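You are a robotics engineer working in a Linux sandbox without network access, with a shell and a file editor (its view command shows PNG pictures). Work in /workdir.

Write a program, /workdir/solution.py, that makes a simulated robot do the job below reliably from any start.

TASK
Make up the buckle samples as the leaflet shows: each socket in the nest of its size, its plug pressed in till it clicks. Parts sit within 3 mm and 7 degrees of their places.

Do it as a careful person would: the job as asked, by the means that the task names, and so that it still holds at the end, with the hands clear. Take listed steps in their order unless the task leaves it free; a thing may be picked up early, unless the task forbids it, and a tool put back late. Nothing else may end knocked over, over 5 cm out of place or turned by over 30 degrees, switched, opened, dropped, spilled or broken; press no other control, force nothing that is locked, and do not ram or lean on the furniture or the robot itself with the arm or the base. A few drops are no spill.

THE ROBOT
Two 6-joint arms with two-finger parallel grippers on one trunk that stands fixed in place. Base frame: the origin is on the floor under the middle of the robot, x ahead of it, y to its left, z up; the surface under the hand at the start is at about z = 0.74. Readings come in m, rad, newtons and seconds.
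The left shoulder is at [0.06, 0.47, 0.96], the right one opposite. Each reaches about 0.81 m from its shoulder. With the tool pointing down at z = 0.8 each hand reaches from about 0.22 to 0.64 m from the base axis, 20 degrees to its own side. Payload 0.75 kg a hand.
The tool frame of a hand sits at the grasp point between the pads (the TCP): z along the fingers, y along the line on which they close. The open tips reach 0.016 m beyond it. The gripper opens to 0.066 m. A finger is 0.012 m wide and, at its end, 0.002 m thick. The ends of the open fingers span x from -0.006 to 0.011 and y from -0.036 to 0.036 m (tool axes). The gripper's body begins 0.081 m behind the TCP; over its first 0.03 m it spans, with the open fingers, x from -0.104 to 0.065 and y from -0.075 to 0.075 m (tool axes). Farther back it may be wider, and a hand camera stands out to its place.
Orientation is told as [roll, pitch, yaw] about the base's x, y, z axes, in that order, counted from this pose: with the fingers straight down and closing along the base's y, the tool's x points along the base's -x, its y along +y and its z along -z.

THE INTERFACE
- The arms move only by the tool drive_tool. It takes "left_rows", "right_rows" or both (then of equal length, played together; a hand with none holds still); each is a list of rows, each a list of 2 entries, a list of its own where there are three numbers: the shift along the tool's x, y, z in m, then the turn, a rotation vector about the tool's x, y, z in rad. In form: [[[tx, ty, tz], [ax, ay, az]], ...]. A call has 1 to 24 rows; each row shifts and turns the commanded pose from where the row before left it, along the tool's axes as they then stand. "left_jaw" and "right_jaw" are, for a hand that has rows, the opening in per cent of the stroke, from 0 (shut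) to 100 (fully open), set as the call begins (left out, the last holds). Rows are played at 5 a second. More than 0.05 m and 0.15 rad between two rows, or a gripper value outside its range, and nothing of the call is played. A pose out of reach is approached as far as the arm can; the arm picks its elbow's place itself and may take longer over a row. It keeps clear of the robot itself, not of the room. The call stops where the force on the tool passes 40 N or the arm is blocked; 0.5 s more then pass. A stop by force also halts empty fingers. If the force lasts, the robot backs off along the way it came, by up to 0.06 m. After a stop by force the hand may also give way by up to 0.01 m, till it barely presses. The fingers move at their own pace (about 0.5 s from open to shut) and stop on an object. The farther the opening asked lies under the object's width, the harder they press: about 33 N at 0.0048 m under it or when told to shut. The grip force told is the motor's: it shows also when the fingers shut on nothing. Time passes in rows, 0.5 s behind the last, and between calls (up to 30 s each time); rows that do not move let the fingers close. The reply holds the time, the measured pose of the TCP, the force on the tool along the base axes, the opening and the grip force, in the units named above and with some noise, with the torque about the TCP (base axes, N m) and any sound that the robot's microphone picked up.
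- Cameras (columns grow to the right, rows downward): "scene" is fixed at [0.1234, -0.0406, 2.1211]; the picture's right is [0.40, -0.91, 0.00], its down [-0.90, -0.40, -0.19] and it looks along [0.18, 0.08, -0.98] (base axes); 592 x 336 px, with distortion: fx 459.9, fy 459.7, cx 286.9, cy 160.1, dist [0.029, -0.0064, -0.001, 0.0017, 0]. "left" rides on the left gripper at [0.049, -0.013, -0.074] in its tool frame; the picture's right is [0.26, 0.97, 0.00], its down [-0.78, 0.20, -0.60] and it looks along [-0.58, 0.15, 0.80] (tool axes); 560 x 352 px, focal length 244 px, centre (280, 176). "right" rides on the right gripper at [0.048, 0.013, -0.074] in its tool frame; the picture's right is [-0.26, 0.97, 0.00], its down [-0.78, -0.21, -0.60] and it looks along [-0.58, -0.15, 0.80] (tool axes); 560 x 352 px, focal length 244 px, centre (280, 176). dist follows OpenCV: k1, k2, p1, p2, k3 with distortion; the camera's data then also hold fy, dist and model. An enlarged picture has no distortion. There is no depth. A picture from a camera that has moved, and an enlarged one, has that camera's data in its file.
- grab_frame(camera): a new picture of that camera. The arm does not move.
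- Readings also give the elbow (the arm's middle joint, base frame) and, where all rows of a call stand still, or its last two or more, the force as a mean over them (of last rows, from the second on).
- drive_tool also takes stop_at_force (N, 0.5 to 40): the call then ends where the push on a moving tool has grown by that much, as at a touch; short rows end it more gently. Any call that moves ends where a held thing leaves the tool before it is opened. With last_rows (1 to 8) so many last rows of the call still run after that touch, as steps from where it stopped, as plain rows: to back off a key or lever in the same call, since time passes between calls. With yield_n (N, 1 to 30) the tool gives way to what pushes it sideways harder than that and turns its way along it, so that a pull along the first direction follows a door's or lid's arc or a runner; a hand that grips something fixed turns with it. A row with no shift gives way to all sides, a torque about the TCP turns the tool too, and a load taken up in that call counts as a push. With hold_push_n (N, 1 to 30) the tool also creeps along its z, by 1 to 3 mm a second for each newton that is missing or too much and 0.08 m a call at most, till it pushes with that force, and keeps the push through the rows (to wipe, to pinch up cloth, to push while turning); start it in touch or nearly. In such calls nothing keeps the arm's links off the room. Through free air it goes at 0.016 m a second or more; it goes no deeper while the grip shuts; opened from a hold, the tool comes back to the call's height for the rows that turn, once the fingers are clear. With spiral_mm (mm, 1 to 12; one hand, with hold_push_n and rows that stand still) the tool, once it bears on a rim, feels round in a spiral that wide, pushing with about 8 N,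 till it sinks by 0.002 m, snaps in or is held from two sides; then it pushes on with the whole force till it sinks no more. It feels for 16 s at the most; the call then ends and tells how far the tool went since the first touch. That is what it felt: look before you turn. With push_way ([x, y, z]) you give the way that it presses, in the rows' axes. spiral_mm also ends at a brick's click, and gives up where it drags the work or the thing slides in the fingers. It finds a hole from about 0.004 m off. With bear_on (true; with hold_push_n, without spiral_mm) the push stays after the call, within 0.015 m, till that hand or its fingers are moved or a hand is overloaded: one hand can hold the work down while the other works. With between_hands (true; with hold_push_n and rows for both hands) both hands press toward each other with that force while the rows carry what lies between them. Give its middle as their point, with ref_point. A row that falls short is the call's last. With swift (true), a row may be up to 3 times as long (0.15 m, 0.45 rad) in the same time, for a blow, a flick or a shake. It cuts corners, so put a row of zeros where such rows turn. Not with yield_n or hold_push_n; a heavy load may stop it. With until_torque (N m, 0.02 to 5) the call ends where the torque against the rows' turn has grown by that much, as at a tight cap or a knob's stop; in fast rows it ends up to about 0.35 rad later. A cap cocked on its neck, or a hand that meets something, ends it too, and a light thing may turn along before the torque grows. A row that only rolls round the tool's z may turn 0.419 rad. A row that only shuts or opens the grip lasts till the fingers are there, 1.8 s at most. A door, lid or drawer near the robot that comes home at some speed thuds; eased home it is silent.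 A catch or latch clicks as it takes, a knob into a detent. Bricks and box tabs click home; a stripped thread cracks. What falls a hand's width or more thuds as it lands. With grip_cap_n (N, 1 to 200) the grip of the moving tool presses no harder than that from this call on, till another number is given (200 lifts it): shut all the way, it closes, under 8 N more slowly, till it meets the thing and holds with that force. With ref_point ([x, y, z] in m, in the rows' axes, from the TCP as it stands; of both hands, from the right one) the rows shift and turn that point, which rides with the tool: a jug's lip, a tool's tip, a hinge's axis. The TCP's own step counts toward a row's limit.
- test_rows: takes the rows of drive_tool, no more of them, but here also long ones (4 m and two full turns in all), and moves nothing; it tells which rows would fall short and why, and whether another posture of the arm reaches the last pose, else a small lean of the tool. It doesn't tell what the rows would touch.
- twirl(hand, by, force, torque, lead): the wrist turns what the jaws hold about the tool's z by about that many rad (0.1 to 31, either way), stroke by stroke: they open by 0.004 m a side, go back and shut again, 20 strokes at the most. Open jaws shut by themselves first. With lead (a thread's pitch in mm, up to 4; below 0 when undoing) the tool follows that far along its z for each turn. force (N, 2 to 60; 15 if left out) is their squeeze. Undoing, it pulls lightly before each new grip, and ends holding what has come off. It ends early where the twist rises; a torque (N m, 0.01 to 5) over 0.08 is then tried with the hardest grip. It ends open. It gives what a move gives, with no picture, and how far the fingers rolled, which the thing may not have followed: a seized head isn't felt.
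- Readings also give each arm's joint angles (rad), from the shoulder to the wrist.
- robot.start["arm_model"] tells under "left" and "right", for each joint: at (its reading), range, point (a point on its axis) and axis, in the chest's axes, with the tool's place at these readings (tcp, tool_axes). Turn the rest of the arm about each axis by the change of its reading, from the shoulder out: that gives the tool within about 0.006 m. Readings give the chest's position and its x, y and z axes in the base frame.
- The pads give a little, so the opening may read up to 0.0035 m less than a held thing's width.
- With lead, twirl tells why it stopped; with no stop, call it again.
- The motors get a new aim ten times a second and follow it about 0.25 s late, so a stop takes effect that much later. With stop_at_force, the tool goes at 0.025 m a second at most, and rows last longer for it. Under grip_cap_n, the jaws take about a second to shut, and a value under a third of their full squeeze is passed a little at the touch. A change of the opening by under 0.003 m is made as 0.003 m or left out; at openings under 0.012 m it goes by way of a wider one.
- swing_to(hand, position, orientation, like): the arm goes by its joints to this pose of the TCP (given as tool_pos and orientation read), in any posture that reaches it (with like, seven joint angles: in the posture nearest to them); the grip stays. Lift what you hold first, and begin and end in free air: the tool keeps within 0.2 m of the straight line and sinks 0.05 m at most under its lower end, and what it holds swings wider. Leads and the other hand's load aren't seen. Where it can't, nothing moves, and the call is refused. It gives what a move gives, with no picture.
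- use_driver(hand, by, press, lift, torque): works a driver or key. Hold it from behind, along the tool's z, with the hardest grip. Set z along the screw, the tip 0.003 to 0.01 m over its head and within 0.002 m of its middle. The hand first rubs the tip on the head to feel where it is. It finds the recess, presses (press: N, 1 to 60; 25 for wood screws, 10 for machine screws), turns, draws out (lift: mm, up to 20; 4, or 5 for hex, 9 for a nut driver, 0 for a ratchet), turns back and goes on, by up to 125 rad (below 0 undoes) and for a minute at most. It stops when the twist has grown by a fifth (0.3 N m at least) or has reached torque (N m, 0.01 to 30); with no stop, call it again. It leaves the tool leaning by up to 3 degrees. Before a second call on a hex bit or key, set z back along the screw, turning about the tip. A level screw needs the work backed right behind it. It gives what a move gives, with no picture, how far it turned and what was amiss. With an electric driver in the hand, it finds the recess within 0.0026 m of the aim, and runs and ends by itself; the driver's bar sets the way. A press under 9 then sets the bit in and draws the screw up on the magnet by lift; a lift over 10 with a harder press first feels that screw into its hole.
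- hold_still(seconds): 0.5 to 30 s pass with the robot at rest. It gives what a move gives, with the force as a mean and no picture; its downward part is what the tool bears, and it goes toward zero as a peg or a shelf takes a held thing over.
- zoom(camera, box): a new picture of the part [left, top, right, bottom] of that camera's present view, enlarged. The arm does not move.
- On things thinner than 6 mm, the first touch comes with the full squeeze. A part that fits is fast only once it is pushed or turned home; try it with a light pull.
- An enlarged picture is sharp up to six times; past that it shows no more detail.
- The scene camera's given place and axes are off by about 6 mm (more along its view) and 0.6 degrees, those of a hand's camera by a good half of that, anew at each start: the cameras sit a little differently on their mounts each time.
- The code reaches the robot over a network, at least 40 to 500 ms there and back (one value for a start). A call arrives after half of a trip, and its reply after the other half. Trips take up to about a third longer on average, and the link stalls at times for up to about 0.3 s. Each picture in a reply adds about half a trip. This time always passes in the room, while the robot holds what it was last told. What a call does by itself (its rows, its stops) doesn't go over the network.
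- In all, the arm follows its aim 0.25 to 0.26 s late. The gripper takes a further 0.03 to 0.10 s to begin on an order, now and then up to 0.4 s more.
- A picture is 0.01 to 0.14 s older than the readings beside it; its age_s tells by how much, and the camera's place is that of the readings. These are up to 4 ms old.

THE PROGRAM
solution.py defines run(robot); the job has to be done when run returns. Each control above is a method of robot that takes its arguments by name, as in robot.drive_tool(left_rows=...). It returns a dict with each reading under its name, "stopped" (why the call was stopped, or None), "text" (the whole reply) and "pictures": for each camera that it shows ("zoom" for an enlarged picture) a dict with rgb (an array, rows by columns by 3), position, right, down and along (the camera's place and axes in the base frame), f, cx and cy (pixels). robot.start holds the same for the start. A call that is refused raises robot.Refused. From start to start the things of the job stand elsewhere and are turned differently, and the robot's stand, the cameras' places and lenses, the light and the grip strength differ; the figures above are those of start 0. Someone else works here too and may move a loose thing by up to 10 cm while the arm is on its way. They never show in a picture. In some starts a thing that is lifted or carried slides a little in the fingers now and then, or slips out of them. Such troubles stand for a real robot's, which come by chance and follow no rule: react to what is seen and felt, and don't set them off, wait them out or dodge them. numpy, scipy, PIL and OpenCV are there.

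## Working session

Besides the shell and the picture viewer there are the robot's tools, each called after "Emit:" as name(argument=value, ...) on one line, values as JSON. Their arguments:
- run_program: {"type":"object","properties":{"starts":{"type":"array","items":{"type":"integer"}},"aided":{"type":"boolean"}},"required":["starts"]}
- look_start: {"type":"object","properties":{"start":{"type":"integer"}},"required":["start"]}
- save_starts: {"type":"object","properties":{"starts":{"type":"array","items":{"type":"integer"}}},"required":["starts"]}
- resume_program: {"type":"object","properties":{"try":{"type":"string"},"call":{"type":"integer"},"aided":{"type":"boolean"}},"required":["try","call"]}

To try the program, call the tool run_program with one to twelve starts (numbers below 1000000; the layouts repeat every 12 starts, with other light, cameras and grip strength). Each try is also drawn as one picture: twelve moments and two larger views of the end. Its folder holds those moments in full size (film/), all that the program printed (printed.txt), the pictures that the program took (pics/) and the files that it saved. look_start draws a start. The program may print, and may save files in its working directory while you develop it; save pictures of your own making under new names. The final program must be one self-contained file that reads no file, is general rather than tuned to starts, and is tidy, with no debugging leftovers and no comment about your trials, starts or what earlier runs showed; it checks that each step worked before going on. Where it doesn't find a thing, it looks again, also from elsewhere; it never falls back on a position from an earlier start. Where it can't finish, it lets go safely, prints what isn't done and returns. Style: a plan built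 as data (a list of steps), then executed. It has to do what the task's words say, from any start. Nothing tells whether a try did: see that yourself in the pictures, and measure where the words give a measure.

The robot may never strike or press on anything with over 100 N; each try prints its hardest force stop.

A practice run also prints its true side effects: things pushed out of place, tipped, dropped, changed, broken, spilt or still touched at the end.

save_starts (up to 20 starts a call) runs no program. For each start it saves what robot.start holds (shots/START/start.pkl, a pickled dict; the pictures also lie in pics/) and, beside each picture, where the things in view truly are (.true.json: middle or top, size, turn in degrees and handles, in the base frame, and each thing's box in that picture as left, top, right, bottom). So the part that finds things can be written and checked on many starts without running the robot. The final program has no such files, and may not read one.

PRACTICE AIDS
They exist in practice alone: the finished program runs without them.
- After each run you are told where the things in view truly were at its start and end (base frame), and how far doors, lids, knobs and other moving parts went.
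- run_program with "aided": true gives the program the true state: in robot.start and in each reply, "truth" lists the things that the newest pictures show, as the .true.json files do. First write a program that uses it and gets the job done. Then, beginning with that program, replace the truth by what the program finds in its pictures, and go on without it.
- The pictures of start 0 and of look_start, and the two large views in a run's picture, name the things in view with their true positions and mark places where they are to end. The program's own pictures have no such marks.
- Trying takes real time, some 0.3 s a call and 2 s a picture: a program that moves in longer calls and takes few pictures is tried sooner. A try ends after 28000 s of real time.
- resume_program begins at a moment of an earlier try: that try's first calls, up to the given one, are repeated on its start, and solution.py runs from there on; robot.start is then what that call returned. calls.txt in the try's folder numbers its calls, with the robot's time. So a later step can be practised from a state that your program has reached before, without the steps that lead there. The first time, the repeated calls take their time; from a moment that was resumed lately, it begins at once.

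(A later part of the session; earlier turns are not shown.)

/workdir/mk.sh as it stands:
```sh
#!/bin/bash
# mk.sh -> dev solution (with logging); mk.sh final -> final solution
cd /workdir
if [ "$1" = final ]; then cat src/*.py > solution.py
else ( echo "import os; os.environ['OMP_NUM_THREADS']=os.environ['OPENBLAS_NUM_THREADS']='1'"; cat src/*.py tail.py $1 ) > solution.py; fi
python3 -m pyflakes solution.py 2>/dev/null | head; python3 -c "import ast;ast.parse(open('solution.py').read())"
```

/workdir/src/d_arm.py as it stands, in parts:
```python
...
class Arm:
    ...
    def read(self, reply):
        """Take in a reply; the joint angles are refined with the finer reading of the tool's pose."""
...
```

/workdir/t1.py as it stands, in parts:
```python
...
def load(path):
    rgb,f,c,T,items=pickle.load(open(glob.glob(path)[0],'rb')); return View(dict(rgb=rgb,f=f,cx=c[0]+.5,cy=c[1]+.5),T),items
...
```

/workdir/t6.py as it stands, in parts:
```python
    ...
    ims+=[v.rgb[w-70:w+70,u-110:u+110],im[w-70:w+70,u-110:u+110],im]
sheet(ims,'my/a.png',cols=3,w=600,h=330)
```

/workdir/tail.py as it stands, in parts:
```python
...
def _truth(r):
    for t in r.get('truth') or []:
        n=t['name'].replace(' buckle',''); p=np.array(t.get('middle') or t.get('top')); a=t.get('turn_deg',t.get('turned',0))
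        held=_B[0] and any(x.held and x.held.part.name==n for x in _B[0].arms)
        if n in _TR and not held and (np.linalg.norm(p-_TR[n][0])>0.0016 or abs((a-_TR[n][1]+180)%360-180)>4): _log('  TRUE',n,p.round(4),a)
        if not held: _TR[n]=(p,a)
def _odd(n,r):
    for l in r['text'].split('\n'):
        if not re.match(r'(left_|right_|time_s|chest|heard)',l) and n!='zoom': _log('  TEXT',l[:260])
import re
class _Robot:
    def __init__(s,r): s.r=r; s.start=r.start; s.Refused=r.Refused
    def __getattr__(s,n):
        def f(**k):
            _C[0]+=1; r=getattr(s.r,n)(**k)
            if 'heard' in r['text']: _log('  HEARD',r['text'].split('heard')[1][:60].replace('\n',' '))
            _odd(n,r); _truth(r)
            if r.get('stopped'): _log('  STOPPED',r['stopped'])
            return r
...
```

```bash
cd /workdir && python3 - <<'E'
s=open('tail.py').read()
s=s.replace("p=np.array(t.get('middle') or t.get('top')); a=t.get('turn_deg',t.get('turned',0))","p=np.array(t['centre']); a=t.get('yaw') or 0")
s=s.replace("p.round(4),a)","p.round(4),a,'tilt',t.get('tilt'))")
s=s.replace("    for t in r.get('truth') or []:","    tr=r.get('truth') or []\n    for t in (tr['things'] if isinstance(tr,dict) else tr):")
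open('tail.py','w').write(s)
E
./mk.sh; cut -c1-150 runs/021_start9/log.txt | grep -v 'see search fixture\|let_go\|jaws\|confirm' | sed -n 30,150p
```

```text
c85    v23 see_held search white plug 0.76 430 [0.1 0.2 -0.0 | -0.1 -0.2 -0.2]
c85 -- set_down real 105 cpu 21
c89    v24 see_held fit white plug 0.76 430 [0.1 -0.0 -0.0 | -0.1 -0.1 -0.0]
c103 v25 stock t4.6 missing []
c103 PICK white plug left E skew0 op+12 [40 hi q 1.10 0.93 0.35 1.72 0.49] [50 lo q 0.83 1.37 1.20 0.69 -1.76] c0.9 t0.1 at [0.263 0.079 0.745] up 1
c103 -- take real 127 cpu 27
c106    v26 see search white plug 0.84 467 [-0.7 -0.0 0.1 | -0.2 -0.6 -0.0]
c108    v27 see search white plug 0.82 456 [0.2 0.0 0.4 | -0.4 -0.0 -0.0]
c112   home_in False [12.0 -4.8 -19.7 | 0.9 1.0 0.5]
c116   home_in False [28.7 -18.2 -20.7 | 4.7 6.1 2.4]
c116 !! take Setback the left hand did not get round the white plug
c116 !! seat Setback the left hand did not get round the white plug
c116 -- recover real 139 cpu 27
c118 -- seat white plug real 140 cpu 27
c128 v28 stock t4.0 missing []
c128 PICK white plug left E skew0 op+12 [15 hi q 0.79 1.43 0.17 1.15 0.55] [75 lo q 0.96 1.46 1.88 0.97 -2.43] c1.7 t0.1 at [0.263 0.079 0.745] up 1
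c128 -- take real 152 cpu 32
c130    v29 see search white plug 0.82 398 [-1.3 -0.6 -0.9 | -0.0 -0.5 -0.1]
c132    v30 see search white plug 0.77 449 [0.2 0.1 0.5 | -0.4 -0.1 0.0]
c136   home_in False [-0.0 -0.0 0.0 | -0.1 -0.0 0.0]
c137   home_in True [-0.9 0.0 -0.2 | -0.2 -0.2 0.3]
c140    v31 see_held search white plug 0.68 442 [0.1 -0.3 0.5 | -0.4 -0.1 -0.1]
c140    v32 see_held search white plug 0.68 442 [0.1 -0.5 0.5 | -0.5 -0.1 -0.0]
c140 -- insert real 164 cpu 33
c145    v33 see_held fit white plug 0.58 450 [0.1 -0.8 -1.0 | -2.6 -0.2 0.0]
c145    v34 see_held search white plug 0.72 369 [0.1 -2.2 -1.4 | -3.1 -0.7 2.2]
c147    v36 see_mouth search white socket 0.87 17 [0.3 0.2 0.0 | -0.7 0.2 0.0]
c149    v37 see_held fit white plug 0.70 369 [-0.1 0.2 -0.1 | -0.1 0.2 0.0]
c151    v39 see_mouth search white socket 0.80 167 [0.5 -0.2 -0.4 | 0.5 0.2 -0.1]
c154   home_in False [0.6 0.2 -2.3 | 0.1 0.0 -0.0]
c155   forced [ 2. -0. -3.] miss [ 0.6 -5.5  0. ] read [-6.1, 6.0, 11.4] 
c158    v40 see_held fit white plug 0.66 421 [0.1 0.4 -0.0 | 1.1 -0.0 0.1]
c158    v41 see_held search white plug 0.73 413 [0.1 0.6 0.4 | 6.7 0.4 0.1]
c160    v43 see_mouth search white socket 0.81 159 [0.0 -0.2 -0.7 | 0.5 0.2 0.1]
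c162   home_in True [-0.1 -0.1 0.1 | -0.1 -0.1 -0.1]
c163   forced [ 2. -0. -3.] miss [-0.8 -4.9  0.5] read [-7.1, 5.0, 10.7] 
c166    v44 see_held fit white plug 0.67 421 [0.0 0.4 0.1 | 0.6 -0.1 0.1]
c166    v45 see_held search white plug 0.75 413 [0.0 0.7 0.4 | 5.7 0.3 0.5]
c168    v47 see_mouth search white socket 0.79 163 [0.7 -0.1 -0.6 | 0.3 0.3 -0.1]
c168   home_in True [0.6 0.4 1.3 | 0.7 -0.2 0.2]
c169   forced [ 2. -0. -3.] miss [-0.7 -4.6  0.3] read [-8.3, 7.7, 10.4] 
c172    v48 see_held fit white plug 0.69 421 [0.0 0.2 -0.0 | 0.6 -0.0 0.0]
c174    v50 see_mouth search white socket 0.73 159 [0.4 0.4 -0.7 | -1.3 0.3 -0.1]
c176   home_in True [-0.8 -0.5 1.3 | -0.0 0.3 0.2]
c177   forced [ 2. -0. -3.] miss [-1.  -5.2  0.4] read [-7.9, 6.4, 10.4] 
c180    v51 see_held fit white plug 0.70 421 [-0.0 -0.0 0.0 | 0.1 0.0 0.0]
c182    v53 see_mouth search white socket 0.79 163 [0.3 -0.3 -0.8 | 0.8 0.1 -0.0]
c185   home_in False [-0.4 0.6 -1.0 | 0.1 0.2 0.1]
c186   forced [ 2. -0. -3.] miss [ 0.3 -5.2  0.4] read [-6.8, 5.6, 11.2] 
c189    v54 see_held fit white plug 0.68 421 [0.0 0.3 0.0 | 1.1 -0.1 0.1]
c189    v55 see_held search white plug 0.77 413 [-0.0 0.5 0.4 | 6.3 0.1 -0.2]
c191    v57 see_mouth search white socket 0.67 164 [-0.2 -0.2 -0.5 | 0.1 0.1 0.0]
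c192   home_in True [0.5 0.2 1.1 | 0.3 -0.1 -0.0]
c193   forced [ 2. -0. -3.] miss [  1.6  -3.4 -12.2] read [-4.7, 3.9, 4.5] 
c194   forced [-0. -0. -4.] miss [  0.3  -1.9 -22.1] read [-6.4, 7.3, 9.9] 
c195   forced [ -0.  -0. -10.] miss [  0.1  -2.  -22.3] read [-0.5, 0.5, 13.1] 
c196   HEARD : snap
c196   forced [ -0.  -0. -15.] miss [  0.3  -1.6 -23.5] read [-2.1, 0.9, 17.6] CLICK
c201    v59 see search white plug 0.84 170 [-0.0 -1.1 -0.2 | 1.1 -0.0 0.0]
c201 -- seat red socket real 225 cpu 37
c211 v60 stock t3.9 missing []
c211 PICK red socket left E skew0 op+12 [30 lo q 0.80 1.34 0.63 0.86 -1.49] [30 lo q 1.07 0.77 0.47 1.00 -1.05] c1.1 t0.1 at [0.598 0.296 0.761] up 2
c211 -- take real 237 cpu 41
c214    v61 see search red socket 0.90 383 [0.8 -1.4 -2.4 | 0.2 -0.5 1.2]
c216    v62 see search red socket 0.87 388 [0.0 -0.3 0.4 | 0.1 -0.0 0.1]
c218   home_in True [-0.3 -0.9 -0.6 | 0.0 -0.1 -0.2]
c219   home_in True [-0.9 -0.5 0.2 | 0.0 -0.0 -0.4]
c222    v63 see_held search red socket 0.80 350 [0.1 0.4 0.2 | 0.2 0.0 0.0]
c222 -- insert real 246 cpu 42
c226    v64 see_held fit red socket 0.86 350 [-0.0 0.0 -0.0 | -0.0 0.0 -0.0]
c229    v66 see_held fit red socket 0.87 350 [-0.0 0.0 0.0 | 0.0 0.0 0.0]
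c233   home_in False [0.4 -0.8 -0.6 | 0.0 -0.1 0.1]
c234   forced [-2.  0. -3.] miss [ 0.5 -0.5 -6.6] read [6.4, -2.6, 4.9] 
c235   forced [-0. -0. -4.] miss [  0.4  -0.  -13.2] read [-1.6, 2.6, 5.8] 
c236   forced [ -0.  -0. -10.] miss [  0.3  -0.1 -13.4] read [-7.6, 8.0, 12.7] 
c241    v69 see search red socket 0.89 265 [0.2 -0.7 -1.2 | 0.5 -0.0 0.0]
c241 -- seat red plug real 264 cpu 43
c251 v70 stock t3.3 missing []
c251 PICK red plug left E skew0 op+12 [45 lo q 1.15 0.87 0.90 0.82 -1.48] [45 hi q 0.96 1.06 0.89 0.81 1.68] c1.1 t0.1 at [ 0.431 -0.096  0.746] up 1
c251 -- take real 274 cpu 48
c254    v71 see search red plug 0.87 502 [-0.1 -1.1 -0.4 | -0.4 0.3 -0.1]
c256    v72 see search red plug 0.06 439 [0.8 3.9 -2.0 | 0.4 0.2 0.3]
c256 !! take Setback the red plug is no longer where it was
c256 !! seat Setback the red plug is no longer where it was
c256 -- recover real 280 cpu 48
c258 -- seat red plug real 281 cpu 48
c268 v73 stock t3.4 missing []
c268 PICK red plug left E skew0 op+12 [30 lo q 0.96 1.13 0.57 0.76 -1.20] [60 hi q 0.99 1.18 1.38 0.82 1.22] c1.5 t0.1 at [ 0.397 -0.055  0.746] up 1
c268 -- take real 291 cpu 52
c270    v74 see search red plug 0.85 527 [0.0 -0.5 -0.1 | -0.3 0.2 -0.0]
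c272    v75 see search red plug 0.84 508 [0.5 0.4 0.3 | -0.4 0.0 -0.1]
c273   home_in True [0.9 -0.1 -0.1 | 0.2 -0.2 0.3]
c276   home_in True [1.1 0.1 -0.1 | -0.2 0.1 0.0]
c279    v76 see_held search red plug 0.84 436 [0.0 0.3 0.7 | 0.1 -0.2 -0.1]
c279 -- insert real 301 cpu 53
c284    v77 see_held fit red plug 0.82 436 [-0.0 -0.1 -0.1 | -0.1 0.0 0.0]
c286    v79 see_mouth search red socket 0.83 209 [-0.5 0.3 -0.6 | -0.2 0.0 0.2]
c288    v80 see_held fit red plug 0.78 436 [0.0 0.0 -0.0 | 0.1 -0.1 0.1]
c290    v82 see_mouth search red socket 0.84 169 [-0.7 -0.3 -0.2 | -0.0 0.1 0.1]
c291   home_in True [0.7 -0.7 -0.8 | -0.1 -0.3 -0.0]
c292   forced [ 2. -0. -3.] miss [  3.2  -2.6 -10.9] read [-6.8, 8.4, 5.1] 
c293   forced [-0. -0. -4.] miss [  0.4   0.7 -25.2] read [-1.6, 2.3, 5.4] 
c294   forced [ -0.  -0. -10.] miss [  0.6   0.1 -25.5] read [-1.2, -1.2, 13.4] 
c295   HEARD : snap
c295   forced [ -0.  -0. -15.] miss [  0.3  -0.  -26.4] read [0.9, -2.3, 16.7] CLICK
c300    v84 see search red plug 0.94 256 [0.1 -0.5 -0.7 | -0.0 -0.1 -0.2]
c300 -- seat blue socket real 323 cpu 55
c310 v85 stock t3.3 missing []
c310 PICK blue socket left E skew0 op+12 [5 hi q 0.41 1.99 0.10 0.80 0.92] fetch c2.7 t0.3 at [0.36  0.26  0.762] up 2
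c310 -- take real 334 cpu 59
c312    v86 see search blue socket 0.77 421 [-1.4 1.0 -1.3 | 0.4 0.0 0.0]
c314    v87 see search blue socket 0.72 423 [0.4 -0.3 0.1 | -0.0 -0.1 0.1]
c315   home_in True [-0.1 0.5 0.7 | -0.0 0.1 -0.1]
c316   home_in True [-1.1 0.3 -0.2 | -0.1 -0.0 0.1]
c319    v88 see_held search blue socket 0.79 398 [0.0 -0.0 1.0 | -0.2 0.4 -0.0]
c319 -- set_down real 342 cpu 60
c323    v89 see_held fit blue socket 0.83 397 [-0.0 -0.0 -0.1 | 0.0 -0.1 0.1]
c336 v90 stock t3.2 missing []
c336 PICK blue socket right F skew0 op+12 [30 lo q 0.84 1.28 -0.22 0.52 0.38] [30 lo q 1.10 0.72 0.49 1.06 -1.14] c0.7 t0.1 at [0.26  0.118 0.762] up 
c336 -- take real 361 cpu 64
c338    v91 see search blue socket 0.83 305 [-0.2 3.0 0.3 | 0.2 -0.0 -0.8]
```

Emit:
run_program(starts=[1,2,3,5,6,7,10,11], aided=true)

```text
start 1: the program ran to its end; ended at 843 s after 581 calls; force stops 0; side effects: none; picture: runs/023_start1/film.png
truly, at the start (base frame, m): white buckle socket middle [0.572, 0.309, 0.76], turned 37.0 degrees; red buckle socket middle [0.651, -0.044, 0.761], turned -126.0 degrees; blue buckle socket middle [0.417, 0.047, 0.762], turned 42.0 degrees; green buckle socket middle [0.371, 0.083, 0.764], turned -86.0 degrees; black buckle socket middle [0.632, 0.269, 0.766], turned 72.0 degrees; white buckle plug middle [0.396, -0.315, 0.745], turned 134.0 degrees; red buckle plug middle [0.477, -0.071, 0.746], turned -5.0 degrees; blue buckle plug middle [0.677, -0.281, 0.778], turned -86.0 degrees; green buckle plug middle [0.533, -0.29, 0.777], turned -86.0 degrees; black buckle plug middle [0.629, -0.284, 0.774], turned -86.0 degrees; socket holder middle [0.551, 0.195, 0.748], turned -90.0 degrees; plug holder middle [0.581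, -0.287, 0.758], turned -86.0 degrees
truly, at the end (base frame, m): white buckle socket middle [0.542, 0.081, 0.77], turned 90.0 degrees; red buckle socket middle [0.542, 0.03, 0.771], turned 90.0 degrees; blue buckle socket middle [0.542, -0.029, 0.772], turned 90.0 degrees; green buckle socket middle [0.542, -0.093, 0.774], turned -90.0 degrees; black buckle socket middle [0.542, -0.166, 0.776], turned 90.0 degrees; white buckle plug middle [0.542, 0.081, 0.79], turned 90.0 degrees; red buckle plug middle [0.542, 0.03, 0.791], turned 90.0 degrees; blue buckle plug middle [0.542, -0.029, 0.792], turned -90.0 degrees; green buckle plug middle [0.542, -0.093, 0.793], turned -90.0 degrees; black buckle plug middle [0.542, -0.166, 0.796], turned -90.0 degrees
Done: finding the fixture.
Done: calibrating the arms.
Done: the white socket into the 20 mm nest.
Done: the white plug into its socket.
Done: the red socket into the 25 mm nest.
Done: the red plug into its socket.
Done: the blue socket into the 32 mm nest.
Done: the blue plug into its socket.
Done: the green socket into the 38 mm nest.
Done: the green plug into its socket.
Done: the black socket into the 50 mm nest.
Done: the black plug into its socket.
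Done: clearing the hands.

start 2: the program ran to its end; ended at 983 s after 579 calls; force stops 0; side effects: none; picture: runs/023_start2/film.png
truly, at the start (base frame, m): white buckle socket middle [0.607, 0.077, 0.76], turned -16.0 degrees; red buckle socket middle [0.388, 0.151, 0.761], turned -53.0 degrees; blue buckle socket middle [0.458, 0.097, 0.762], turned -90.0 degrees; green buckle socket middle [0.643, 0.026, 0.764], turned -9.0 degrees; black buckle socket middle [0.329, 0.273, 0.766], turned 25.0 degrees; white buckle plug middle [0.706, -0.212, 0.745], turned -85.0 degrees; red buckle plug middle [0.354, -0.006, 0.746], turned 29.0 degrees; blue buckle plug middle [0.561, -0.257, 0.778], turned -74.0 degrees; green buckle plug middle [0.422, -0.295, 0.777], turned -74.0 degrees; black buckle plug middle [0.514, -0.27, 0.774], turned -74.0 degrees; plug holder middle [0.468, -0.282, 0.758], turned -74.0 degrees; socket holder middle [0.551, 0.245, 0.748], turned -90.0 degrees
truly, at the end (base frame, m): white buckle socket middle [0.542, 0.131, 0.77], turned -90.0 degrees; red buckle socket middle [0.542, 0.079, 0.771], turned -90.0 degrees; blue buckle socket middle [0.542, 0.021, 0.772], turned -90.0 degrees; green buckle socket middle [0.542, -0.042, 0.774], turned -90.0 degrees; black buckle socket middle [0.542, -0.116, 0.776], turned -90.0 degrees; white buckle plug middle [0.542, 0.131, 0.79], turned 90.0 degrees; red buckle plug middle [0.542, 0.079, 0.791], turned 90.0 degrees; blue buckle plug middle [0.542, 0.021, 0.792], turned -90.0 degrees; green buckle plug middle [0.542, -0.042, 0.793], turned 90.0 degrees; black buckle plug middle [0.542, -0.116, 0.796], turned -90.0 degrees
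Done: finding the fixture.
Done: calibrating the arms.
Done: the white socket into the 20 mm nest.
Done: the white plug into its socket.
Done: the red socket into the 25 mm nest.
Done: the red plug into its socket.
Done: the blue socket into the 32 mm nest.
Done: the blue plug into its socket.
Done: the green socket into the 38 mm nest.
Done: the green plug into its socket.
Done: the black socket into the 50 mm nest.
Done: the black plug into its socket.
Done: clearing the hands.

start 3: the program ran to its end; ended at 826 s after 630 calls; force stops 0; side effects: none; picture: runs/023_start3/film.png
truly, at the start (base frame, m): white buckle socket middle [0.43, -0.019, 0.76], turned 54.0 degrees; red buckle socket middle [0.438, 0.129, 0.761], turned 158.0 degrees; blue buckle socket middle [0.506, 0.359, 0.762], turned 36.0 degrees; green buckle socket middle [0.29, 0.099, 0.764], turned 148.0 degrees; black buckle socket middle [0.63, 0.146, 0.766], turned -64.0 degrees; white buckle plug middle [0.621, -0.03, 0.745], turned -165.0 degrees; red buckle plug middle [0.41, -0.256, 0.746], turned 179.0 degrees; blue buckle plug middle [0.661, -0.274, 0.778], turned -102.0 degrees; green buckle plug middle [0.52, -0.243, 0.777], turned -102.0 degrees; black buckle plug middle [0.614, -0.264, 0.774], turned -102.0 degrees; plug holder middle [0.567, -0.253, 0.758], turned -102.0 degrees
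truly, at the end (base frame, m): red buckle socket middle [0.542, 0.08, 0.771], turned 90.0 degrees; blue buckle socket middle [0.542, 0.022, 0.772], turned -90.0 degrees; green buckle socket middle [0.542, -0.043, 0.774], turned -90.0 degrees; black buckle socket middle [0.542, -0.116, 0.776], turned -90.0 degrees; white buckle plug middle [0.542, 0.131, 0.79], turned 90.0 degrees; red buckle plug middle [0.542, 0.08, 0.791], turned 90.0 degrees; blue buckle plug middle [0.542, 0.022, 0.792], turned -90.0 degrees; green buckle plug middle [0.542, -0.043, 0.793], turned -90.0 degrees; black buckle plug middle [0.542, -0.116, 0.796], turned -90.0 degrees
Done: finding the fixture.
Done: calibrating the arms.
Done: the white socket into the 20 mm nest.
Done: the white plug into its socket.
Done: the red socket into the 25 mm nest.
Done: the red plug into its socket.
Done: the blue socket into the 32 mm nest.
Done: the blue plug into its socket.
Done: the green socket into the 38 mm nest.
Done: the green plug into its socket.
Done: the black socket into the 50 mm nest.
Done: the black plug into its socket.
Done: clearing the hands.

start 5: the program ran to its end; ended at 1109 s after 751 calls; force stops 0; side effects: none; picture: runs/023_start5/film.png
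truly, at the start (base frame, m): white buckle socket middle [0.445, -0.025, 0.76], turned 40.0 degrees; red buckle socket middle [0.638, 0.006, 0.761], turned -44.0 degrees; blue buckle socket middle [0.344, 0.075, 0.762], turned 176.0 degrees; green buckle socket middle [0.613, 0.089, 0.764], turned 107.0 degrees; black buckle socket middle [0.287, 0.212, 0.766], turned -26.0 degrees; white buckle plug middle [0.49, -0.271, 0.745], turned 85.0 degrees; red buckle plug middle [0.422, 0.106, 0.746], turned 121.0 degrees; blue buckle plug middle [0.66, -0.174, 0.778], turned -90.0 degrees; green buckle plug middle [0.516, -0.174, 0.777], turned -90.0 degrees; black buckle plug middle [0.612, -0.174, 0.774], turned -90.0 degrees; plug holder middle [0.564, -0.174, 0.758], turned -90.0 degrees; socket holder middle [0.551, 0.295, 0.748], turned -90.0 degrees
truly, at the end (base frame, m): white buckle socket middle [0.542, 0.181, 0.77], turned 90.0 degrees; red buckle socket middle [0.542, 0.13, 0.771], turned -91.0 degrees; blue buckle socket middle [0.542, 0.072, 0.772], turned 90.0 degrees; green buckle socket middle [0.542, 0.007, 0.774], turned 90.0 degrees; black buckle socket middle [0.542, -0.066, 0.776], turned 90.0 degrees; white buckle plug middle [0.542, 0.181, 0.79], turned 90.0 degrees; red buckle plug middle [0.542, 0.13, 0.791], turned 89.0 degrees; blue buckle plug middle [0.542, 0.072, 0.792], turned -90.0 degrees; green buckle plug middle [0.542, 0.007, 0.793], turned -90.0 degrees; black buckle plug middle [0.542, -0.066, 0.796], turned -90.0 degrees
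Done: finding the fixture.
Done: calibrating the arms.
Setback at the white socket into the 20 mm nest: the left hand did not get round the white socket.
Done: the white socket into the 20 mm nest.
Done: the white plug into its socket.
Done: the red socket into the 25 mm nest.
Done: the red plug into its socket.
Done: the blue socket into the 32 mm nest.
Done: the blue plug into its socket.
Done: the green socket into the 38 mm nest.
Done: the green plug into its socket.
Setback at the black socket into the 50 mm nest: the black socket did not come into the right grasp.
Done: the black socket into the 50 mm nest.
Done: the black plug into its socket.
Done: clearing the hands.

start 6: the program ran to its end; ended at 1388 s after 964 calls; force stops 2, the hardest at 40 N; side effects: none; picture: runs/023_start6/film.png
truly, at the start (base frame, m): white buckle socket middle [0.61, 0.13, 0.76], turned 150.0 degrees; red buckle socket middle [0.67, 0.151, 0.761], turned 143.0 degrees; blue buckle socket middle [0.463, 0.028, 0.762], turned -54.0 degrees; green buckle socket middle [0.37, 0.274, 0.764], turned 132.0 degrees; black buckle socket middle [0.352, 0.129, 0.766], turned 31.0 degrees; white buckle plug middle [0.383, -0.27, 0.745], turned 10.0 degrees; red buckle plug middle [0.431, -0.096, 0.746], turned -7.0 degrees; blue buckle plug middle [0.646, -0.193, 0.778], turned -65.0 degrees; green buckle plug middle [0.515, -0.254, 0.777], turned -65.0 degrees; black buckle plug middle [0.602, -0.213, 0.774], turned -65.0 degrees; socket holder middle [0.551, 0.245, 0.748], turned -90.0 degrees; plug holder middle [0.559, -0.234, 0.758], turned -65.0 degrees
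truly, at the end (base frame, m): white buckle socket middle [0.542, 0.131, 0.77], turned 90.0 degrees; red buckle socket middle [0.542, 0.08, 0.771], turned 90.0 degrees; blue buckle socket middle [0.542, 0.021, 0.772], turned -90.0 degrees; green buckle socket middle [0.542, -0.043, 0.774], turned 90.0 degrees; black buckle socket middle [0.542, -0.116, 0.776], turned 90.0 degrees; white buckle plug middle [0.542, 0.131, 0.79], turned 90.0 degrees; red buckle plug middle [0.542, 0.08, 0.791], turned 90.0 degrees; blue buckle plug middle [0.542, 0.021, 0.792], turned 90.0 degrees; green buckle plug middle [0.542, -0.043, 0.793], turned 90.0 degrees; black buckle plug middle [0.542, -0.116, 0.796], turned -90.0 degrees
Done: finding the fixture.
Done: calibrating the arms.
Done: the white socket into the 20 mm nest.
Done: the white plug into its socket.
Setback at the red socket into the 25 mm nest: the left arm was stopped: stopped in row 2 (left hand): the force on the tool passed its limit at 40 N (the readings are from after the stop); the commanded pose is now the measured one.
Setback at the red socket into the 25 mm nest: the left arm was stopped: stopped in row 2 (left hand): the force on the tool passed its limit at 40 N (the readings are from after the stop); the commanded pose is now the measured one.
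Done: the red socket into the 25 mm nest.
Done: the red plug into its socket.
Done: the blue socket into the 32 mm nest.
Setback at the blue plug into its socket: the blue plug did not go in.
Done: the blue plug into its socket.
Done: the green socket into the 38 mm nest.
Done: the green plug into its socket.
Setback at the black socket into the 50 mm nest: the black socket is no longer where it was.
Setback at the black socket into the 50 mm nest: the black socket is no longer where it was.
Setback at the black socket into the 50 mm nest: the black socket is no longer where it was.
Done: the black socket into the 50 mm nest.
Setback at the black plug into its socket: the right arm cannot reach so far.
Setback at the black plug into its socket: the black plug did not go home.
Done: the black plug into its socket.
Done: clearing the hands.

start 7: the program ran to its end; ended at 1029 s after 629 calls; force stops 0; side effects: none; picture: runs/023_start7/film.png
truly, at the start (base frame, m): white buckle socket middle [0.374, 0.113, 0.76], turned 83.0 degrees; red buckle socket middle [0.663, 0.412, 0.761], turned -76.0 degrees; blue buckle socket middle [0.452, 0.398, 0.762], turned -11.0 degrees; green buckle socket middle [0.455, 0.205, 0.764], turned 30.0 degrees; black buckle socket middle [0.404, 0.055, 0.766], turned -151.0 degrees; white buckle plug middle [0.636, -0.057, 0.745], turned 74.0 degrees; red buckle plug middle [0.425, -0.102, 0.746], turned -31.0 degrees; blue buckle plug middle [0.633, -0.223, 0.778], turned -88.0 degrees; green buckle plug middle [0.489, -0.227, 0.777], turned -88.0 degrees; black buckle plug middle [0.585, -0.224, 0.774], turned -88.0 degrees; plug holder middle [0.537, -0.226, 0.758], turned -88.0 degrees; socket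 holder middle [0.551, 0.295, 0.748], turned -90.0 degrees
truly, at the end (base frame, m): white buckle socket middle [0.542, 0.181, 0.77], turned 90.0 degrees; red buckle socket middle [0.542, 0.13, 0.771], turned -90.0 degrees; blue buckle socket middle [0.542, 0.072, 0.772], turned 90.0 degrees; green buckle socket middle [0.542, 0.007, 0.774], turned 90.0 degrees; black buckle socket middle [0.542, -0.066, 0.776], turned -90.0 degrees; white buckle plug middle [0.542, 0.181, 0.79], turned -90.0 degrees; red buckle plug middle [0.542, 0.13, 0.791], turned 90.0 degrees; blue buckle plug middle [0.542, 0.072, 0.792], turned -90.0 degrees; green buckle plug middle [0.542, 0.007, 0.793], turned -90.0 degrees; black buckle plug middle [0.542, -0.066, 0.796], turned -90.0 degrees
Done: finding the fixture.
Done: calibrating the arms.
Done: the white socket into the 20 mm nest.
Setback at the white plug into its socket: the right arm was stopped: stopped in row 4 (right hand): the held thing left the tool; the commanded pose is now the measured one.
Done: the white plug into its socket.
Done: the red socket into the 25 mm nest.
Done: the red plug into its socket.
Done: the blue socket into the 32 mm nest.
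Done: the blue plug into its socket.
Done: the green socket into the 38 mm nest.
Done: the green plug into its socket.
Done: the black socket into the 50 mm nest.
Done: the black plug into its socket.
Done: clearing the hands.

start 10: the program ran to its end; ended at 1461 s after 940 calls; force stops 0; side effects: none; picture: runs/023_start10/film.png
truly, at the start (base frame, m): white buckle socket middle [0.427, -0.109, 0.76], turned 36.0 degrees; red buckle socket middle [0.348, 0.151, 0.761], turned -126.0 degrees; blue buckle socket middle [0.454, 0.091, 0.762], turned -60.0 degrees; green buckle socket middle [0.29, 0.151, 0.764], turned -110.0 degrees; black buckle socket middle [0.628, -0.13, 0.766], turned 4.0 degrees; white buckle plug middle [0.498, -0.231, 0.745], turned -91.0 degrees; red buckle plug middle [0.387, -0.218, 0.746], turned 34.0 degrees; blue buckle plug middle [0.61, -0.351, 0.778], turned -101.0 degrees; green buckle plug middle [0.468, -0.323, 0.777], turned -101.0 degrees; black buckle plug middle [0.563, -0.342, 0.774], turned -101.0 degrees; plug holder middle [0.515, -0.332, 0.758], turned -101.0 degrees; socket holder middle [0.551, 0.195, 0.748], turned -90.0 degrees
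truly, at the end (base frame, m): white buckle socket middle [0.542, 0.081, 0.77], turned 89.0 degrees; red buckle socket middle [0.542, 0.03, 0.771], turned 90.0 degrees; blue buckle socket middle [0.542, -0.028, 0.772], turned -90.0 degrees; green buckle socket middle [0.542, -0.093, 0.774], turned -90.0 degrees; black buckle socket middle [0.542, -0.165, 0.776], turned 90.0 degrees; white buckle plug middle [0.542, 0.081, 0.79], turned 89.0 degrees; red buckle plug middle [0.542, 0.03, 0.791], turned 90.0 degrees; blue buckle plug middle [0.542, -0.028, 0.792], turned -89.0 degrees; green buckle plug middle [0.542, -0.093, 0.793], turned -90.0 degrees; black buckle plug middle [0.542, -0.165, 0.796], turned -90.0 degrees
Done: finding the fixture.
Done: calibrating the arms.
Done: the white socket into the 20 mm nest.
Done: the white plug into its socket.
Done: the red socket into the 25 mm nest.
Done: the red plug into its socket.
Done: the blue socket into the 32 mm nest.
Done: the blue plug into its socket.
Done: the green socket into the 38 mm nest.
Done: the green plug into its socket.
Setback at the black socket into the 50 mm nest: the black socket did not go in.
Setback at the black socket into the 50 mm nest: the black socket did not go in.
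Setback at the black socket into the 50 mm nest: the black socket did not go in.
Done: the black socket into the 50 mm nest.
Done: the black plug into its socket.
Done: clearing the hands.

start 11: the program ran to its end; ended at 983 s after 656 calls; force stops 0; side effects: none; picture: runs/023_start11/film.png
truly, at the start (base frame, m): white buckle socket middle [0.309, 0.193, 0.76], turned 27.0 degrees; red buckle socket middle [0.401, 0.06, 0.761], turned -25.0 degrees; blue buckle socket middle [0.447, -0.023, 0.762], turned 112.0 degrees; green buckle socket middle [0.657, 0.1, 0.764], turned 96.0 degrees; black buckle socket middle [0.447, 0.156, 0.766], turned -166.0 degrees; white buckle plug middle [0.389, -0.117, 0.745], turned -157.0 degrees; red buckle plug middle [0.515, -0.275, 0.746], turned -84.0 degrees; blue buckle plug middle [0.683, -0.159, 0.778], turned -82.0 degrees; green buckle plug middle [0.54, -0.18, 0.777], turned -82.0 degrees; black buckle plug middle [0.635, -0.166, 0.774], turned -82.0 degrees; plug holder middle [0.588, -0.173, 0.758], turned -82.0 degrees; socket holder middle [0.551, 0.295, 0.748], turned -90.0 degrees
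truly, at the end (base frame, m): white buckle socket middle [0.542, 0.181, 0.77], turned 90.0 degrees; red buckle socket middle [0.542, 0.13, 0.771], turned -90.0 degrees; blue buckle socket middle [0.542, 0.071, 0.772], turned 90.0 degrees; green buckle socket middle [0.542, 0.007, 0.774], turned 89.0 degrees; black buckle socket middle [0.542, -0.066, 0.776], turned 90.0 degrees; white buckle plug middle [0.542, 0.181, 0.79], turned 90.0 degrees; red buckle plug middle [0.542, 0.13, 0.791], turned 90.0 degrees; blue buckle plug middle [0.542, 0.071, 0.792], turned -90.0 degrees; green buckle plug middle [0.542, 0.007, 0.793], turned -91.0 degrees; black buckle plug middle [0.542, -0.066, 0.796], turned -90.0 degrees
Done: finding the fixture.
Done: calibrating the arms.
Done: the white socket into the 20 mm nest.
Done: the white plug into its socket.
Done: the red socket into the 25 mm nest.
Done: the red plug into its socket.
Done: the blue socket into the 32 mm nest.
Done: the blue plug into its socket.
Done: the green socket into the 38 mm nest.
Done: the green plug into its socket.
Done: the black socket into the 50 mm nest.
Done: the black plug into its socket.
Done: clearing the hands.
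```

```bash
cd /workdir && cat > lg.sh <<'E'
#!/bin/bash
# lg.sh RUNDIR from to : compact log
awk -v a=$2 -v b=$3 '{n=substr($1,2)+0; if(n>=a&&n<=b)print}' runs/$1/log.txt | grep -v 'see search fixture\|-- let_go\|-- confirm\|!! seat\|TEXT the \(left\|right\) hand went' | sed 's/ real [0-9]* cpu [0-9]*//; s/  */ /g' | cut -c1-${4:-170}
E
chmod +x lg.sh; cat runs/023_start*/log.txt | grep TEXT | sed 's/^c[0-9]* *//; s/[0-9.]\+/N/g' | sort | uniq -c | sort -rn | head -12 | cut -c1-260; grep -n '!!' runs/023_start6/log.txt | grep -v 'seat ' | cut -c1-120
```

```text
   1684 TEXT right joints allow a turn about the tool's z of: [N, -N]
   1550 TEXT left joints allow a turn about the tool's z of: [N, -N]
    482 TEXT stops so far: N, the hardest at N N
      2 TEXT stopped in row N (left hand): the force on the tool passed its limit at N N (the readings are from after the stop); the commanded pose is now the measured one
      1 TEXT stopped in row N (right hand): the held thing left the tool; the commanded pose is now the measured one
181:c167 !! take Setback the left arm was stopped: stopped in row 2 (left hand): the force on the tool passed its limit 
220:c190 !! take Setback the left arm was stopped: stopped in row 2 (left hand): the force on the tool passed its limit 
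717:c465 !! insert Setback the blue plug did not go in
723:c466 !! set_down Setback there is no place for the blue plug
1193:c723 !! take Setback the black socket is no longer where it was
1215:c739 !! take Setback the black socket is no longer where it was
1238:c755 !! take Setback the black socket is no longer where it was
1425:c855 !! insert Setback the right arm cannot reach so far
1433:c856 !! let_go Setback the right arm cannot reach so far
1524:c904 !! insert Setback the black plug did not go home
```

```bash
cd /workdir && sed -i "s/(left_|right_|time_s|chest|heard)/(left_|right_|time_s|chest|heard|stop|left joints|right joints)/" tail.py && sed -i "s/TEXT the \\\\(left\\\\|right\\\\) hand went/TEXT/" lg.sh && ./lg.sh 023_start6 155 225
```

```text
c155 v39 stock t5.2 missing []
c155 PICK red socket left F skew0 op+12 [25 lo q 1.16 0.61 -0.09 0.94 0.21] [25 lo q 0.96 0.98 -0.44 1.00 1.20] c1.3 t0.1 at [0.662 0.156 0.761] up 2
c155 -- take
c158 v40 see search red socket 0.89 284 [-0.5 0.2 -2.5 | 0.2 -0.2 -0.6]
c160 v41 see search red socket 0.84 429 [0.0 -0.1 0.2 | 0.0 -0.1 0.1]
c164 home_in False [-4.5 -0.3 -5.4 | 0.1 -0.4 0.1]
c167 STOPPED stopped in row 2 (left hand): the force on the tool passed its limit at 40 N (the readings are from after the stop); the commanded pose is now the measured o
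c167 !! take Setback the left arm was stopped: stopped in row 2 (left hand): the force on the tool passed its limit at 40 N (the readings are from after the stop); the co
c167 -- recover
c168 jaws 30.9 -> 31.0, 0 N
c169 -- seat red socket
c181 v42 stock t4.6 missing []
c181 PICK red socket left F skew0 op+12 [25 lo q 1.16 0.61 -0.09 0.94 0.21] [25 lo q 0.96 0.98 -0.44 1.00 1.20] c2.3 t0.1 at [0.662 0.156 0.761] up 2
c181 -- take
c184 v43 see search red socket 0.88 284 [-1.1 -0.2 -0.6 | 0.2 -0.0 -0.6]
c186 v44 see search red socket 0.84 341 [0.0 0.2 0.1 | 0.1 -0.1 0.1]
c187 home_in True [0.8 0.5 1.1 | 0.0 0.1 0.4]
c190 STOPPED stopped in row 2 (left hand): the force on the tool passed its limit at 40 N (the readings are from after the stop); the commanded pose is now the measured o
c190 !! take Setback the left arm was stopped: stopped in row 2 (left hand): the force on the tool passed its limit at 40 N (the readings are from after the stop); the co
c190 -- recover
c191 jaws 31.9 -> 31.9, 0 N
c192 -- seat red socket
c204 v45 stock t5.0 missing []
c204 PICK red socket left F skew0 op+12 [35 lo q 1.01 0.97 -0.20 0.56 0.32] [35 lo q 0.92 1.12 -0.69 0.90 1.44] c3.2 t0.2 at [0.662 0.156 0.761] up 2
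c204 -- take
c207 v46 see search red socket 0.90 289 [-0.6 0.2 -0.2 | 0.2 -0.1 -0.6]
c209 v47 see search red socket 0.85 362 [-0.1 0.3 0.3 | 0.1 0.0 0.0]
c213 home_in False [-2.1 0.7 -1.2 | -0.2 -0.1 0.3]
c215 home_in True [-0.3 -0.4 -0.1 | 0.0 0.1 -0.1]
c216 jaws 0.0 -> 10.2, 33 N
c218 v48 see_held search red socket 0.81 309 [0.2 -0.1 0.2 | -0.7 0.2 -0.1]
c218 -- insert
c222 v49 see_held fit red socket 0.83 305 [0.0 0.0 0.1 | 0.2 0.0 0.1]
c225 v51 see_held fit red socket 0.75 305 [0.1 0.0 -0.0 | 0.1 -0.2 0.1]
```

```bash
cd /workdir && python3 - <<'E'
s=open('tail.py').read()
s=s.replace("            _odd(n,r); _truth(r)\n","            _odd(n,r); _truth(r); _trace(n,k,r)\n")
s=s.replace("import re\n","""import re
_TRACE=open('trace.txt','w',buffering=1)
def _trace(n,k,r):
    for a in (_B[0].arms if _B[0] else []):
        if a.hand+'_rows' in k or k.get('hand')==a.hand:
            f=lambda v,d=3:' '.join('%.*f'%(d,x) for x in v)
            print('c%d'%_C[0],a.hand[0],len(k.get(a.hand+'_rows',[])),'q',f(np.delete(r[a.hand+'_joint angles'],2)*a.signs),'p',f(r[a.hand+'_tool_pos']),'F',f(r[a.hand+'_ft_force'],0),'w %.1f'%(r[a.hand+'_grip_width']*1e3),file=_TRACE)
""")
open('tail.py','w').write(s)
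E
cat > sh.py <<'E'
import sys,glob,cv2,numpy as np
run,cols=sys.argv[1],int(sys.argv[2]); W=int(1500/cols); ims=[]
for i in sys.argv[3:]:
    f=sorted(glob.glob(f'runs/{run}/v{int(i):03d}_*.jpg'))[0] if i.isdigit() else f'runs/{run}/'+i
    im=cv2.imread(f); im=cv2.resize(im,(W,int(W*im.shape[0]/im.shape[1])),interpolation=cv2.INTER_AREA if W<im.shape[1] else cv2.INTER_CUBIC); cv2.putText(im,i,(4,16),0,.55,(0,0,255),2); ims.append(im)
H=max(i.shape[0] for i in ims); ims=[np.pad(i,((0,H-i.shape[0]),(0,0),(0,0))) for i in ims]
while len(ims)%cols: ims.append(ims[0]*0)
cv2.imwrite('my/a.png',np.vstack([np.hstack(ims[i:i+cols]) for i in range(0,len(ims),cols)]))
E
ls runs/023_start6/film; python3 sh.py 023_start6 3 39 41 44
```

```text
00_0s.png
01_40s.png
02_95s.png
03_149s.png
04_214s.png
05_319s.png
06_507s.png
07_701s.png
08_865s.png
09_1010s.png
10_1245s.png
11_1388s.png
```

View /workdir/my/a.png

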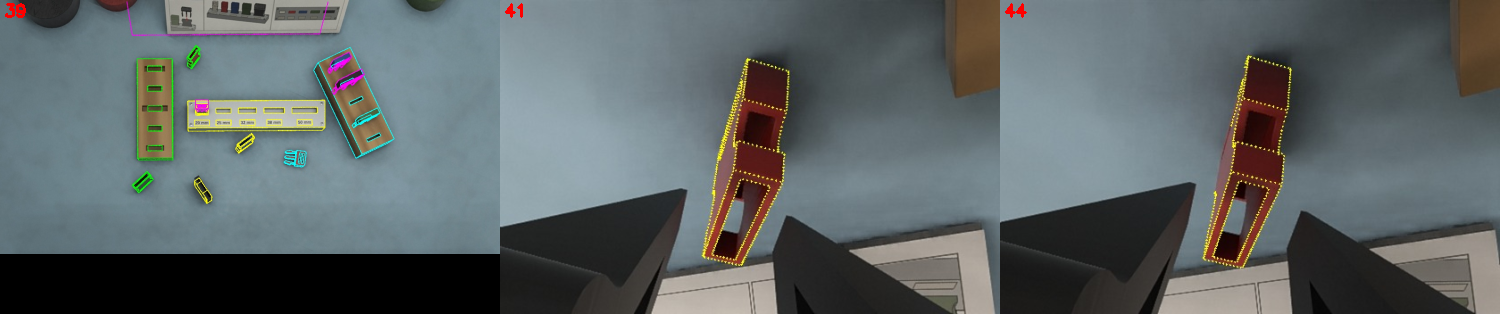

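```bash
cd /workdir && cat > solution.py <<'E'
import cv2
def run(robot):
    print(robot.start['text'][:900])
    r=robot.zoom(camera='scene',box=[160,40,400,176]); cv2.imwrite('s.png',r['pictures']['zoom']['rgb'][:,:,::-1])
    r=robot.grab_frame(camera='left'); cv2.imwrite('l.png',r['pictures']['left']['rgb'][:,:,::-1])
    import numpy as np
    from scipy.spatial.transform import Rotation as R
    r=robot.swing_to(hand='right',position=[0.60,-0.16,0.93],orientation=[0.9,0,0]); print(r['text'][:100])
    r=robot.grab_frame(camera='right'); cv2.imwrite('r.png',r['pictures']['right']['rgb'][:,:,::-1])
E
```

```text
(no output)
```

Emit:
resume_program(try="023_start6", call=166, aided=true)

```text
start 6: the program ran to its end; ended at 261 s after 4 calls; force stops 0; side effects: none; picture: runs/024_start6/film.png
truly, at the start (base frame, m): white buckle socket middle [0.61, 0.13, 0.76], turned 150.0 degrees; red buckle socket middle [0.67, 0.151, 0.761], turned 143.0 degrees; blue buckle socket middle [0.463, 0.028, 0.762], turned -54.0 degrees; green buckle socket middle [0.37, 0.274, 0.764], turned 132.0 degrees; black buckle socket middle [0.352, 0.129, 0.766], turned 31.0 degrees; white buckle plug middle [0.383, -0.27, 0.745], turned 10.0 degrees; red buckle plug middle [0.431, -0.096, 0.746], turned -7.0 degrees; blue buckle plug middle [0.646, -0.193, 0.778], turned -65.0 degrees; green buckle plug middle [0.515, -0.254, 0.777], turned -65.0 degrees; black buckle plug middle [0.602, -0.213, 0.774], turned -65.0 degrees; socket holder middle [0.551, 0.245, 0.748], turned -90.0 degrees; plug holder middle [0.559, -0.234, 0.758], turned -65.0 degrees
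truly, at the end (base frame, m): white buckle socket middle [0.542, 0.131, 0.77], turned 90.0 degrees; red buckle socket middle [0.67, 0.151, 0.761], turned 143.0 degrees; blue buckle socket middle [0.463, 0.028, 0.762], turned -54.0 degrees; green buckle socket middle [0.37, 0.274, 0.764], turned 132.0 degrees; black buckle socket middle [0.352, 0.129, 0.766], turned 31.0 degrees; white buckle plug middle [0.542, 0.131, 0.79], turned 90.0 degrees; red buckle plug middle [0.431, -0.096, 0.746], turned -7.0 degrees; blue buckle plug middle [0.646, -0.193, 0.778], turned -65.0 degrees; green buckle plug middle [0.515, -0.254, 0.777], turned -65.0 degrees; black buckle plug middle [0.602, -0.213, 0.774], turned -65.0 degrees; socket holder middle [0.551, 0.245, 0.748], turned -90.0 degrees; plug holder middle [0.559, -0.234, 0.758], turned -65.0 degrees; buckle leaflet middle [0.834, 0.005, 0.873], turned -90.0 degrees; red webbing roll middle [0.856, 0.34, 0.752], turned 90.0 degrees; black webbing roll middle [0.826, 0.5, 0.759], turned 90.0 degrees; green webbing roll middle [0.846, -0.42, 0.759], turned 90.0 degrees
time_s: 258.0
left_tool_pos: [0.6724, 0.1523, 0.8004]
left_orientation: [-0.059, -0.52, -0.595]
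left_ft_force: [-16.0, 9.1, 5.7]
left_wrist_torque: [-0.06, -0.12, -0.03]
left_grip_width: 0.0229
left_grasp_force: 0.0
left_joint angles: [0.44, 1.15, 0.0, 0.602, 0.175, 0.888, -0.25]
left_elbow: [0.33, 0.343, 1.028]
right_tool_pos: [0.0601, -0.2629, 1.07]
right_orientation: [0.0, 0.014, 1.569]
right_ft_force: [0.8, -0.4, 0.4]
right_wrist_torque: [0.0, -0.04, 0.03]
right_grip_width: 0.0428
right_grasp_force: 0.0
right_joint angles: [1.571, -0.494, 0.0, 2.007, 0.0, 1.642, 0.002]
right_elbow: [0.06, -0.56, 1.2522]
left joints allow a turn about the tool's z of: [2.793, -3.316]
chest position: [-0.0001, -0.0002, 0.96]
chest axes: [[1.0, 0.0, 0.0], [0.0, 1.0, 0.0], [0.0, 0.0, 1.0]]
time_s: 260.9
left_tool_pos: [0.6722, 0.152, 0.8004]
left_orientation: [-0.058, -0.52, -0.597]
left_
```

```bash
cd /workdir && python3 sh.py 024_start6 3 s.png l.png r.png
```

```text
(no output)
```

View /workdir/my/a.png

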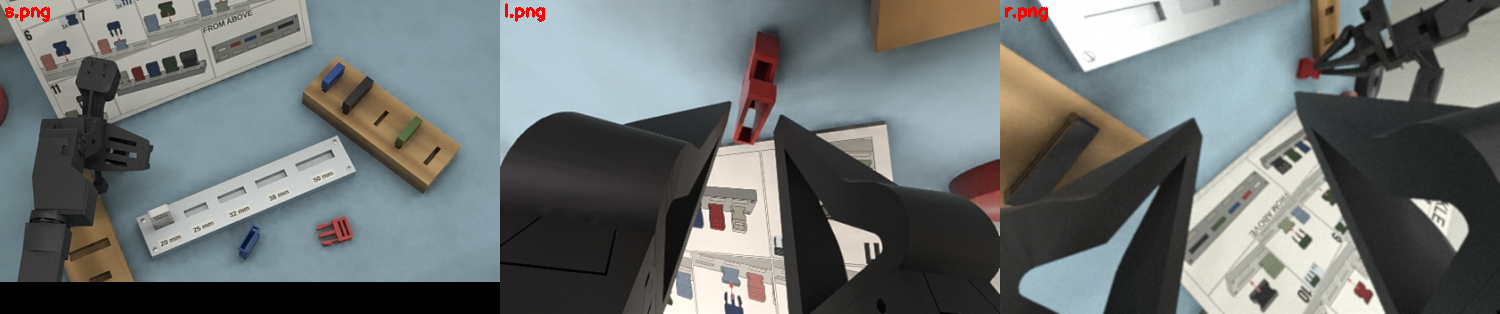

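```bash
cd /workdir && python3 -c "
import cv2,numpy as np
r=cv2.imread('runs/024_start6/r.png'); s=cv2.imread('runs/024_start6/s.png')
a=cv2.resize(r[0:200,280:560],None,fx=3,fy=3,interpolation=cv2.INTER_CUBIC); h,w=s.shape[:2]
b=cv2.resize(s[0:int(h*.75),0:int(w*.45)],(640,600),interpolation=cv2.INTER_CUBIC)
cv2.imwrite('my/a.png',(255*(np.hstack([a,b])/255.)**.6).astype(np.uint8))"; grep -n "leaflet" x.py | head; python3 - <<'E'
import json,glob
for f in sorted(glob.glob('/workdir/shots/*/pics/*.true.json')):
    for t in json.load(open(f))['things']:
        if 'leaflet' in t['name']: print(f.split('/')[3],t['centre'],t['size'],t['yaw'],t.get('tilt'),t['foot_top_z'])
E
```

```text
76:        if 'leaflet' in t['name']: out.append(box_thing(t['name'],np.array(t['size'])*1000,pose(rot(2,t['yaw']*DEG),t['centre'])))
```

View /workdir/my/a.png

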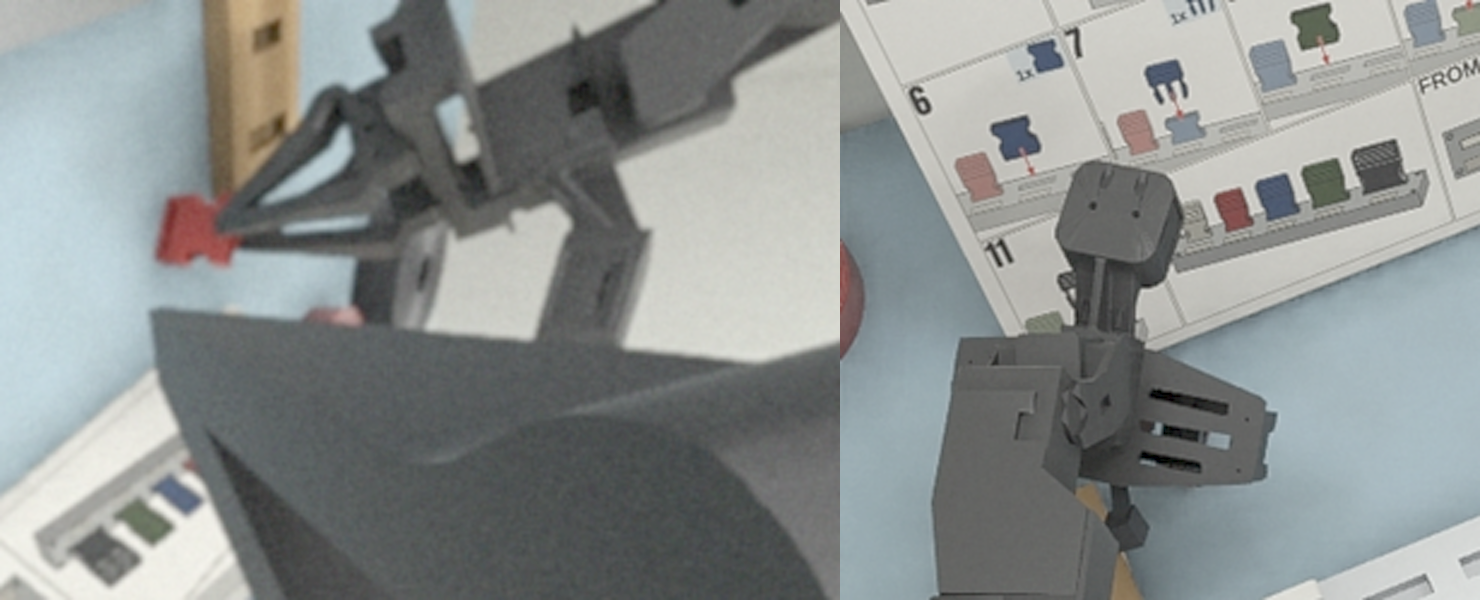

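```bash
cd /workdir && cat > solution.py <<'E'
import numpy as np
def run(robot):
    def go(d,n):
        for k in range(n):
            r=robot.drive_tool(left_rows=[[list(d),[0,0,0]],[[0,0,0],[0,0,0]]])
            print(d,r['left_tool_pos'],r['left_joint angles'][1:4:2],r['left_ft_force'],r['left_wrist_torque'],(r['stopped'] or '')[:20])
    go((0,0,-0.005),6); go((0,0,0.004),9); go((0.004,0,0),4)
    print(robot.test_rows(left_rows=[[[0,0,0.004],[0,0,0]]]*8)['text'])
E
```

```text
(no output)
```

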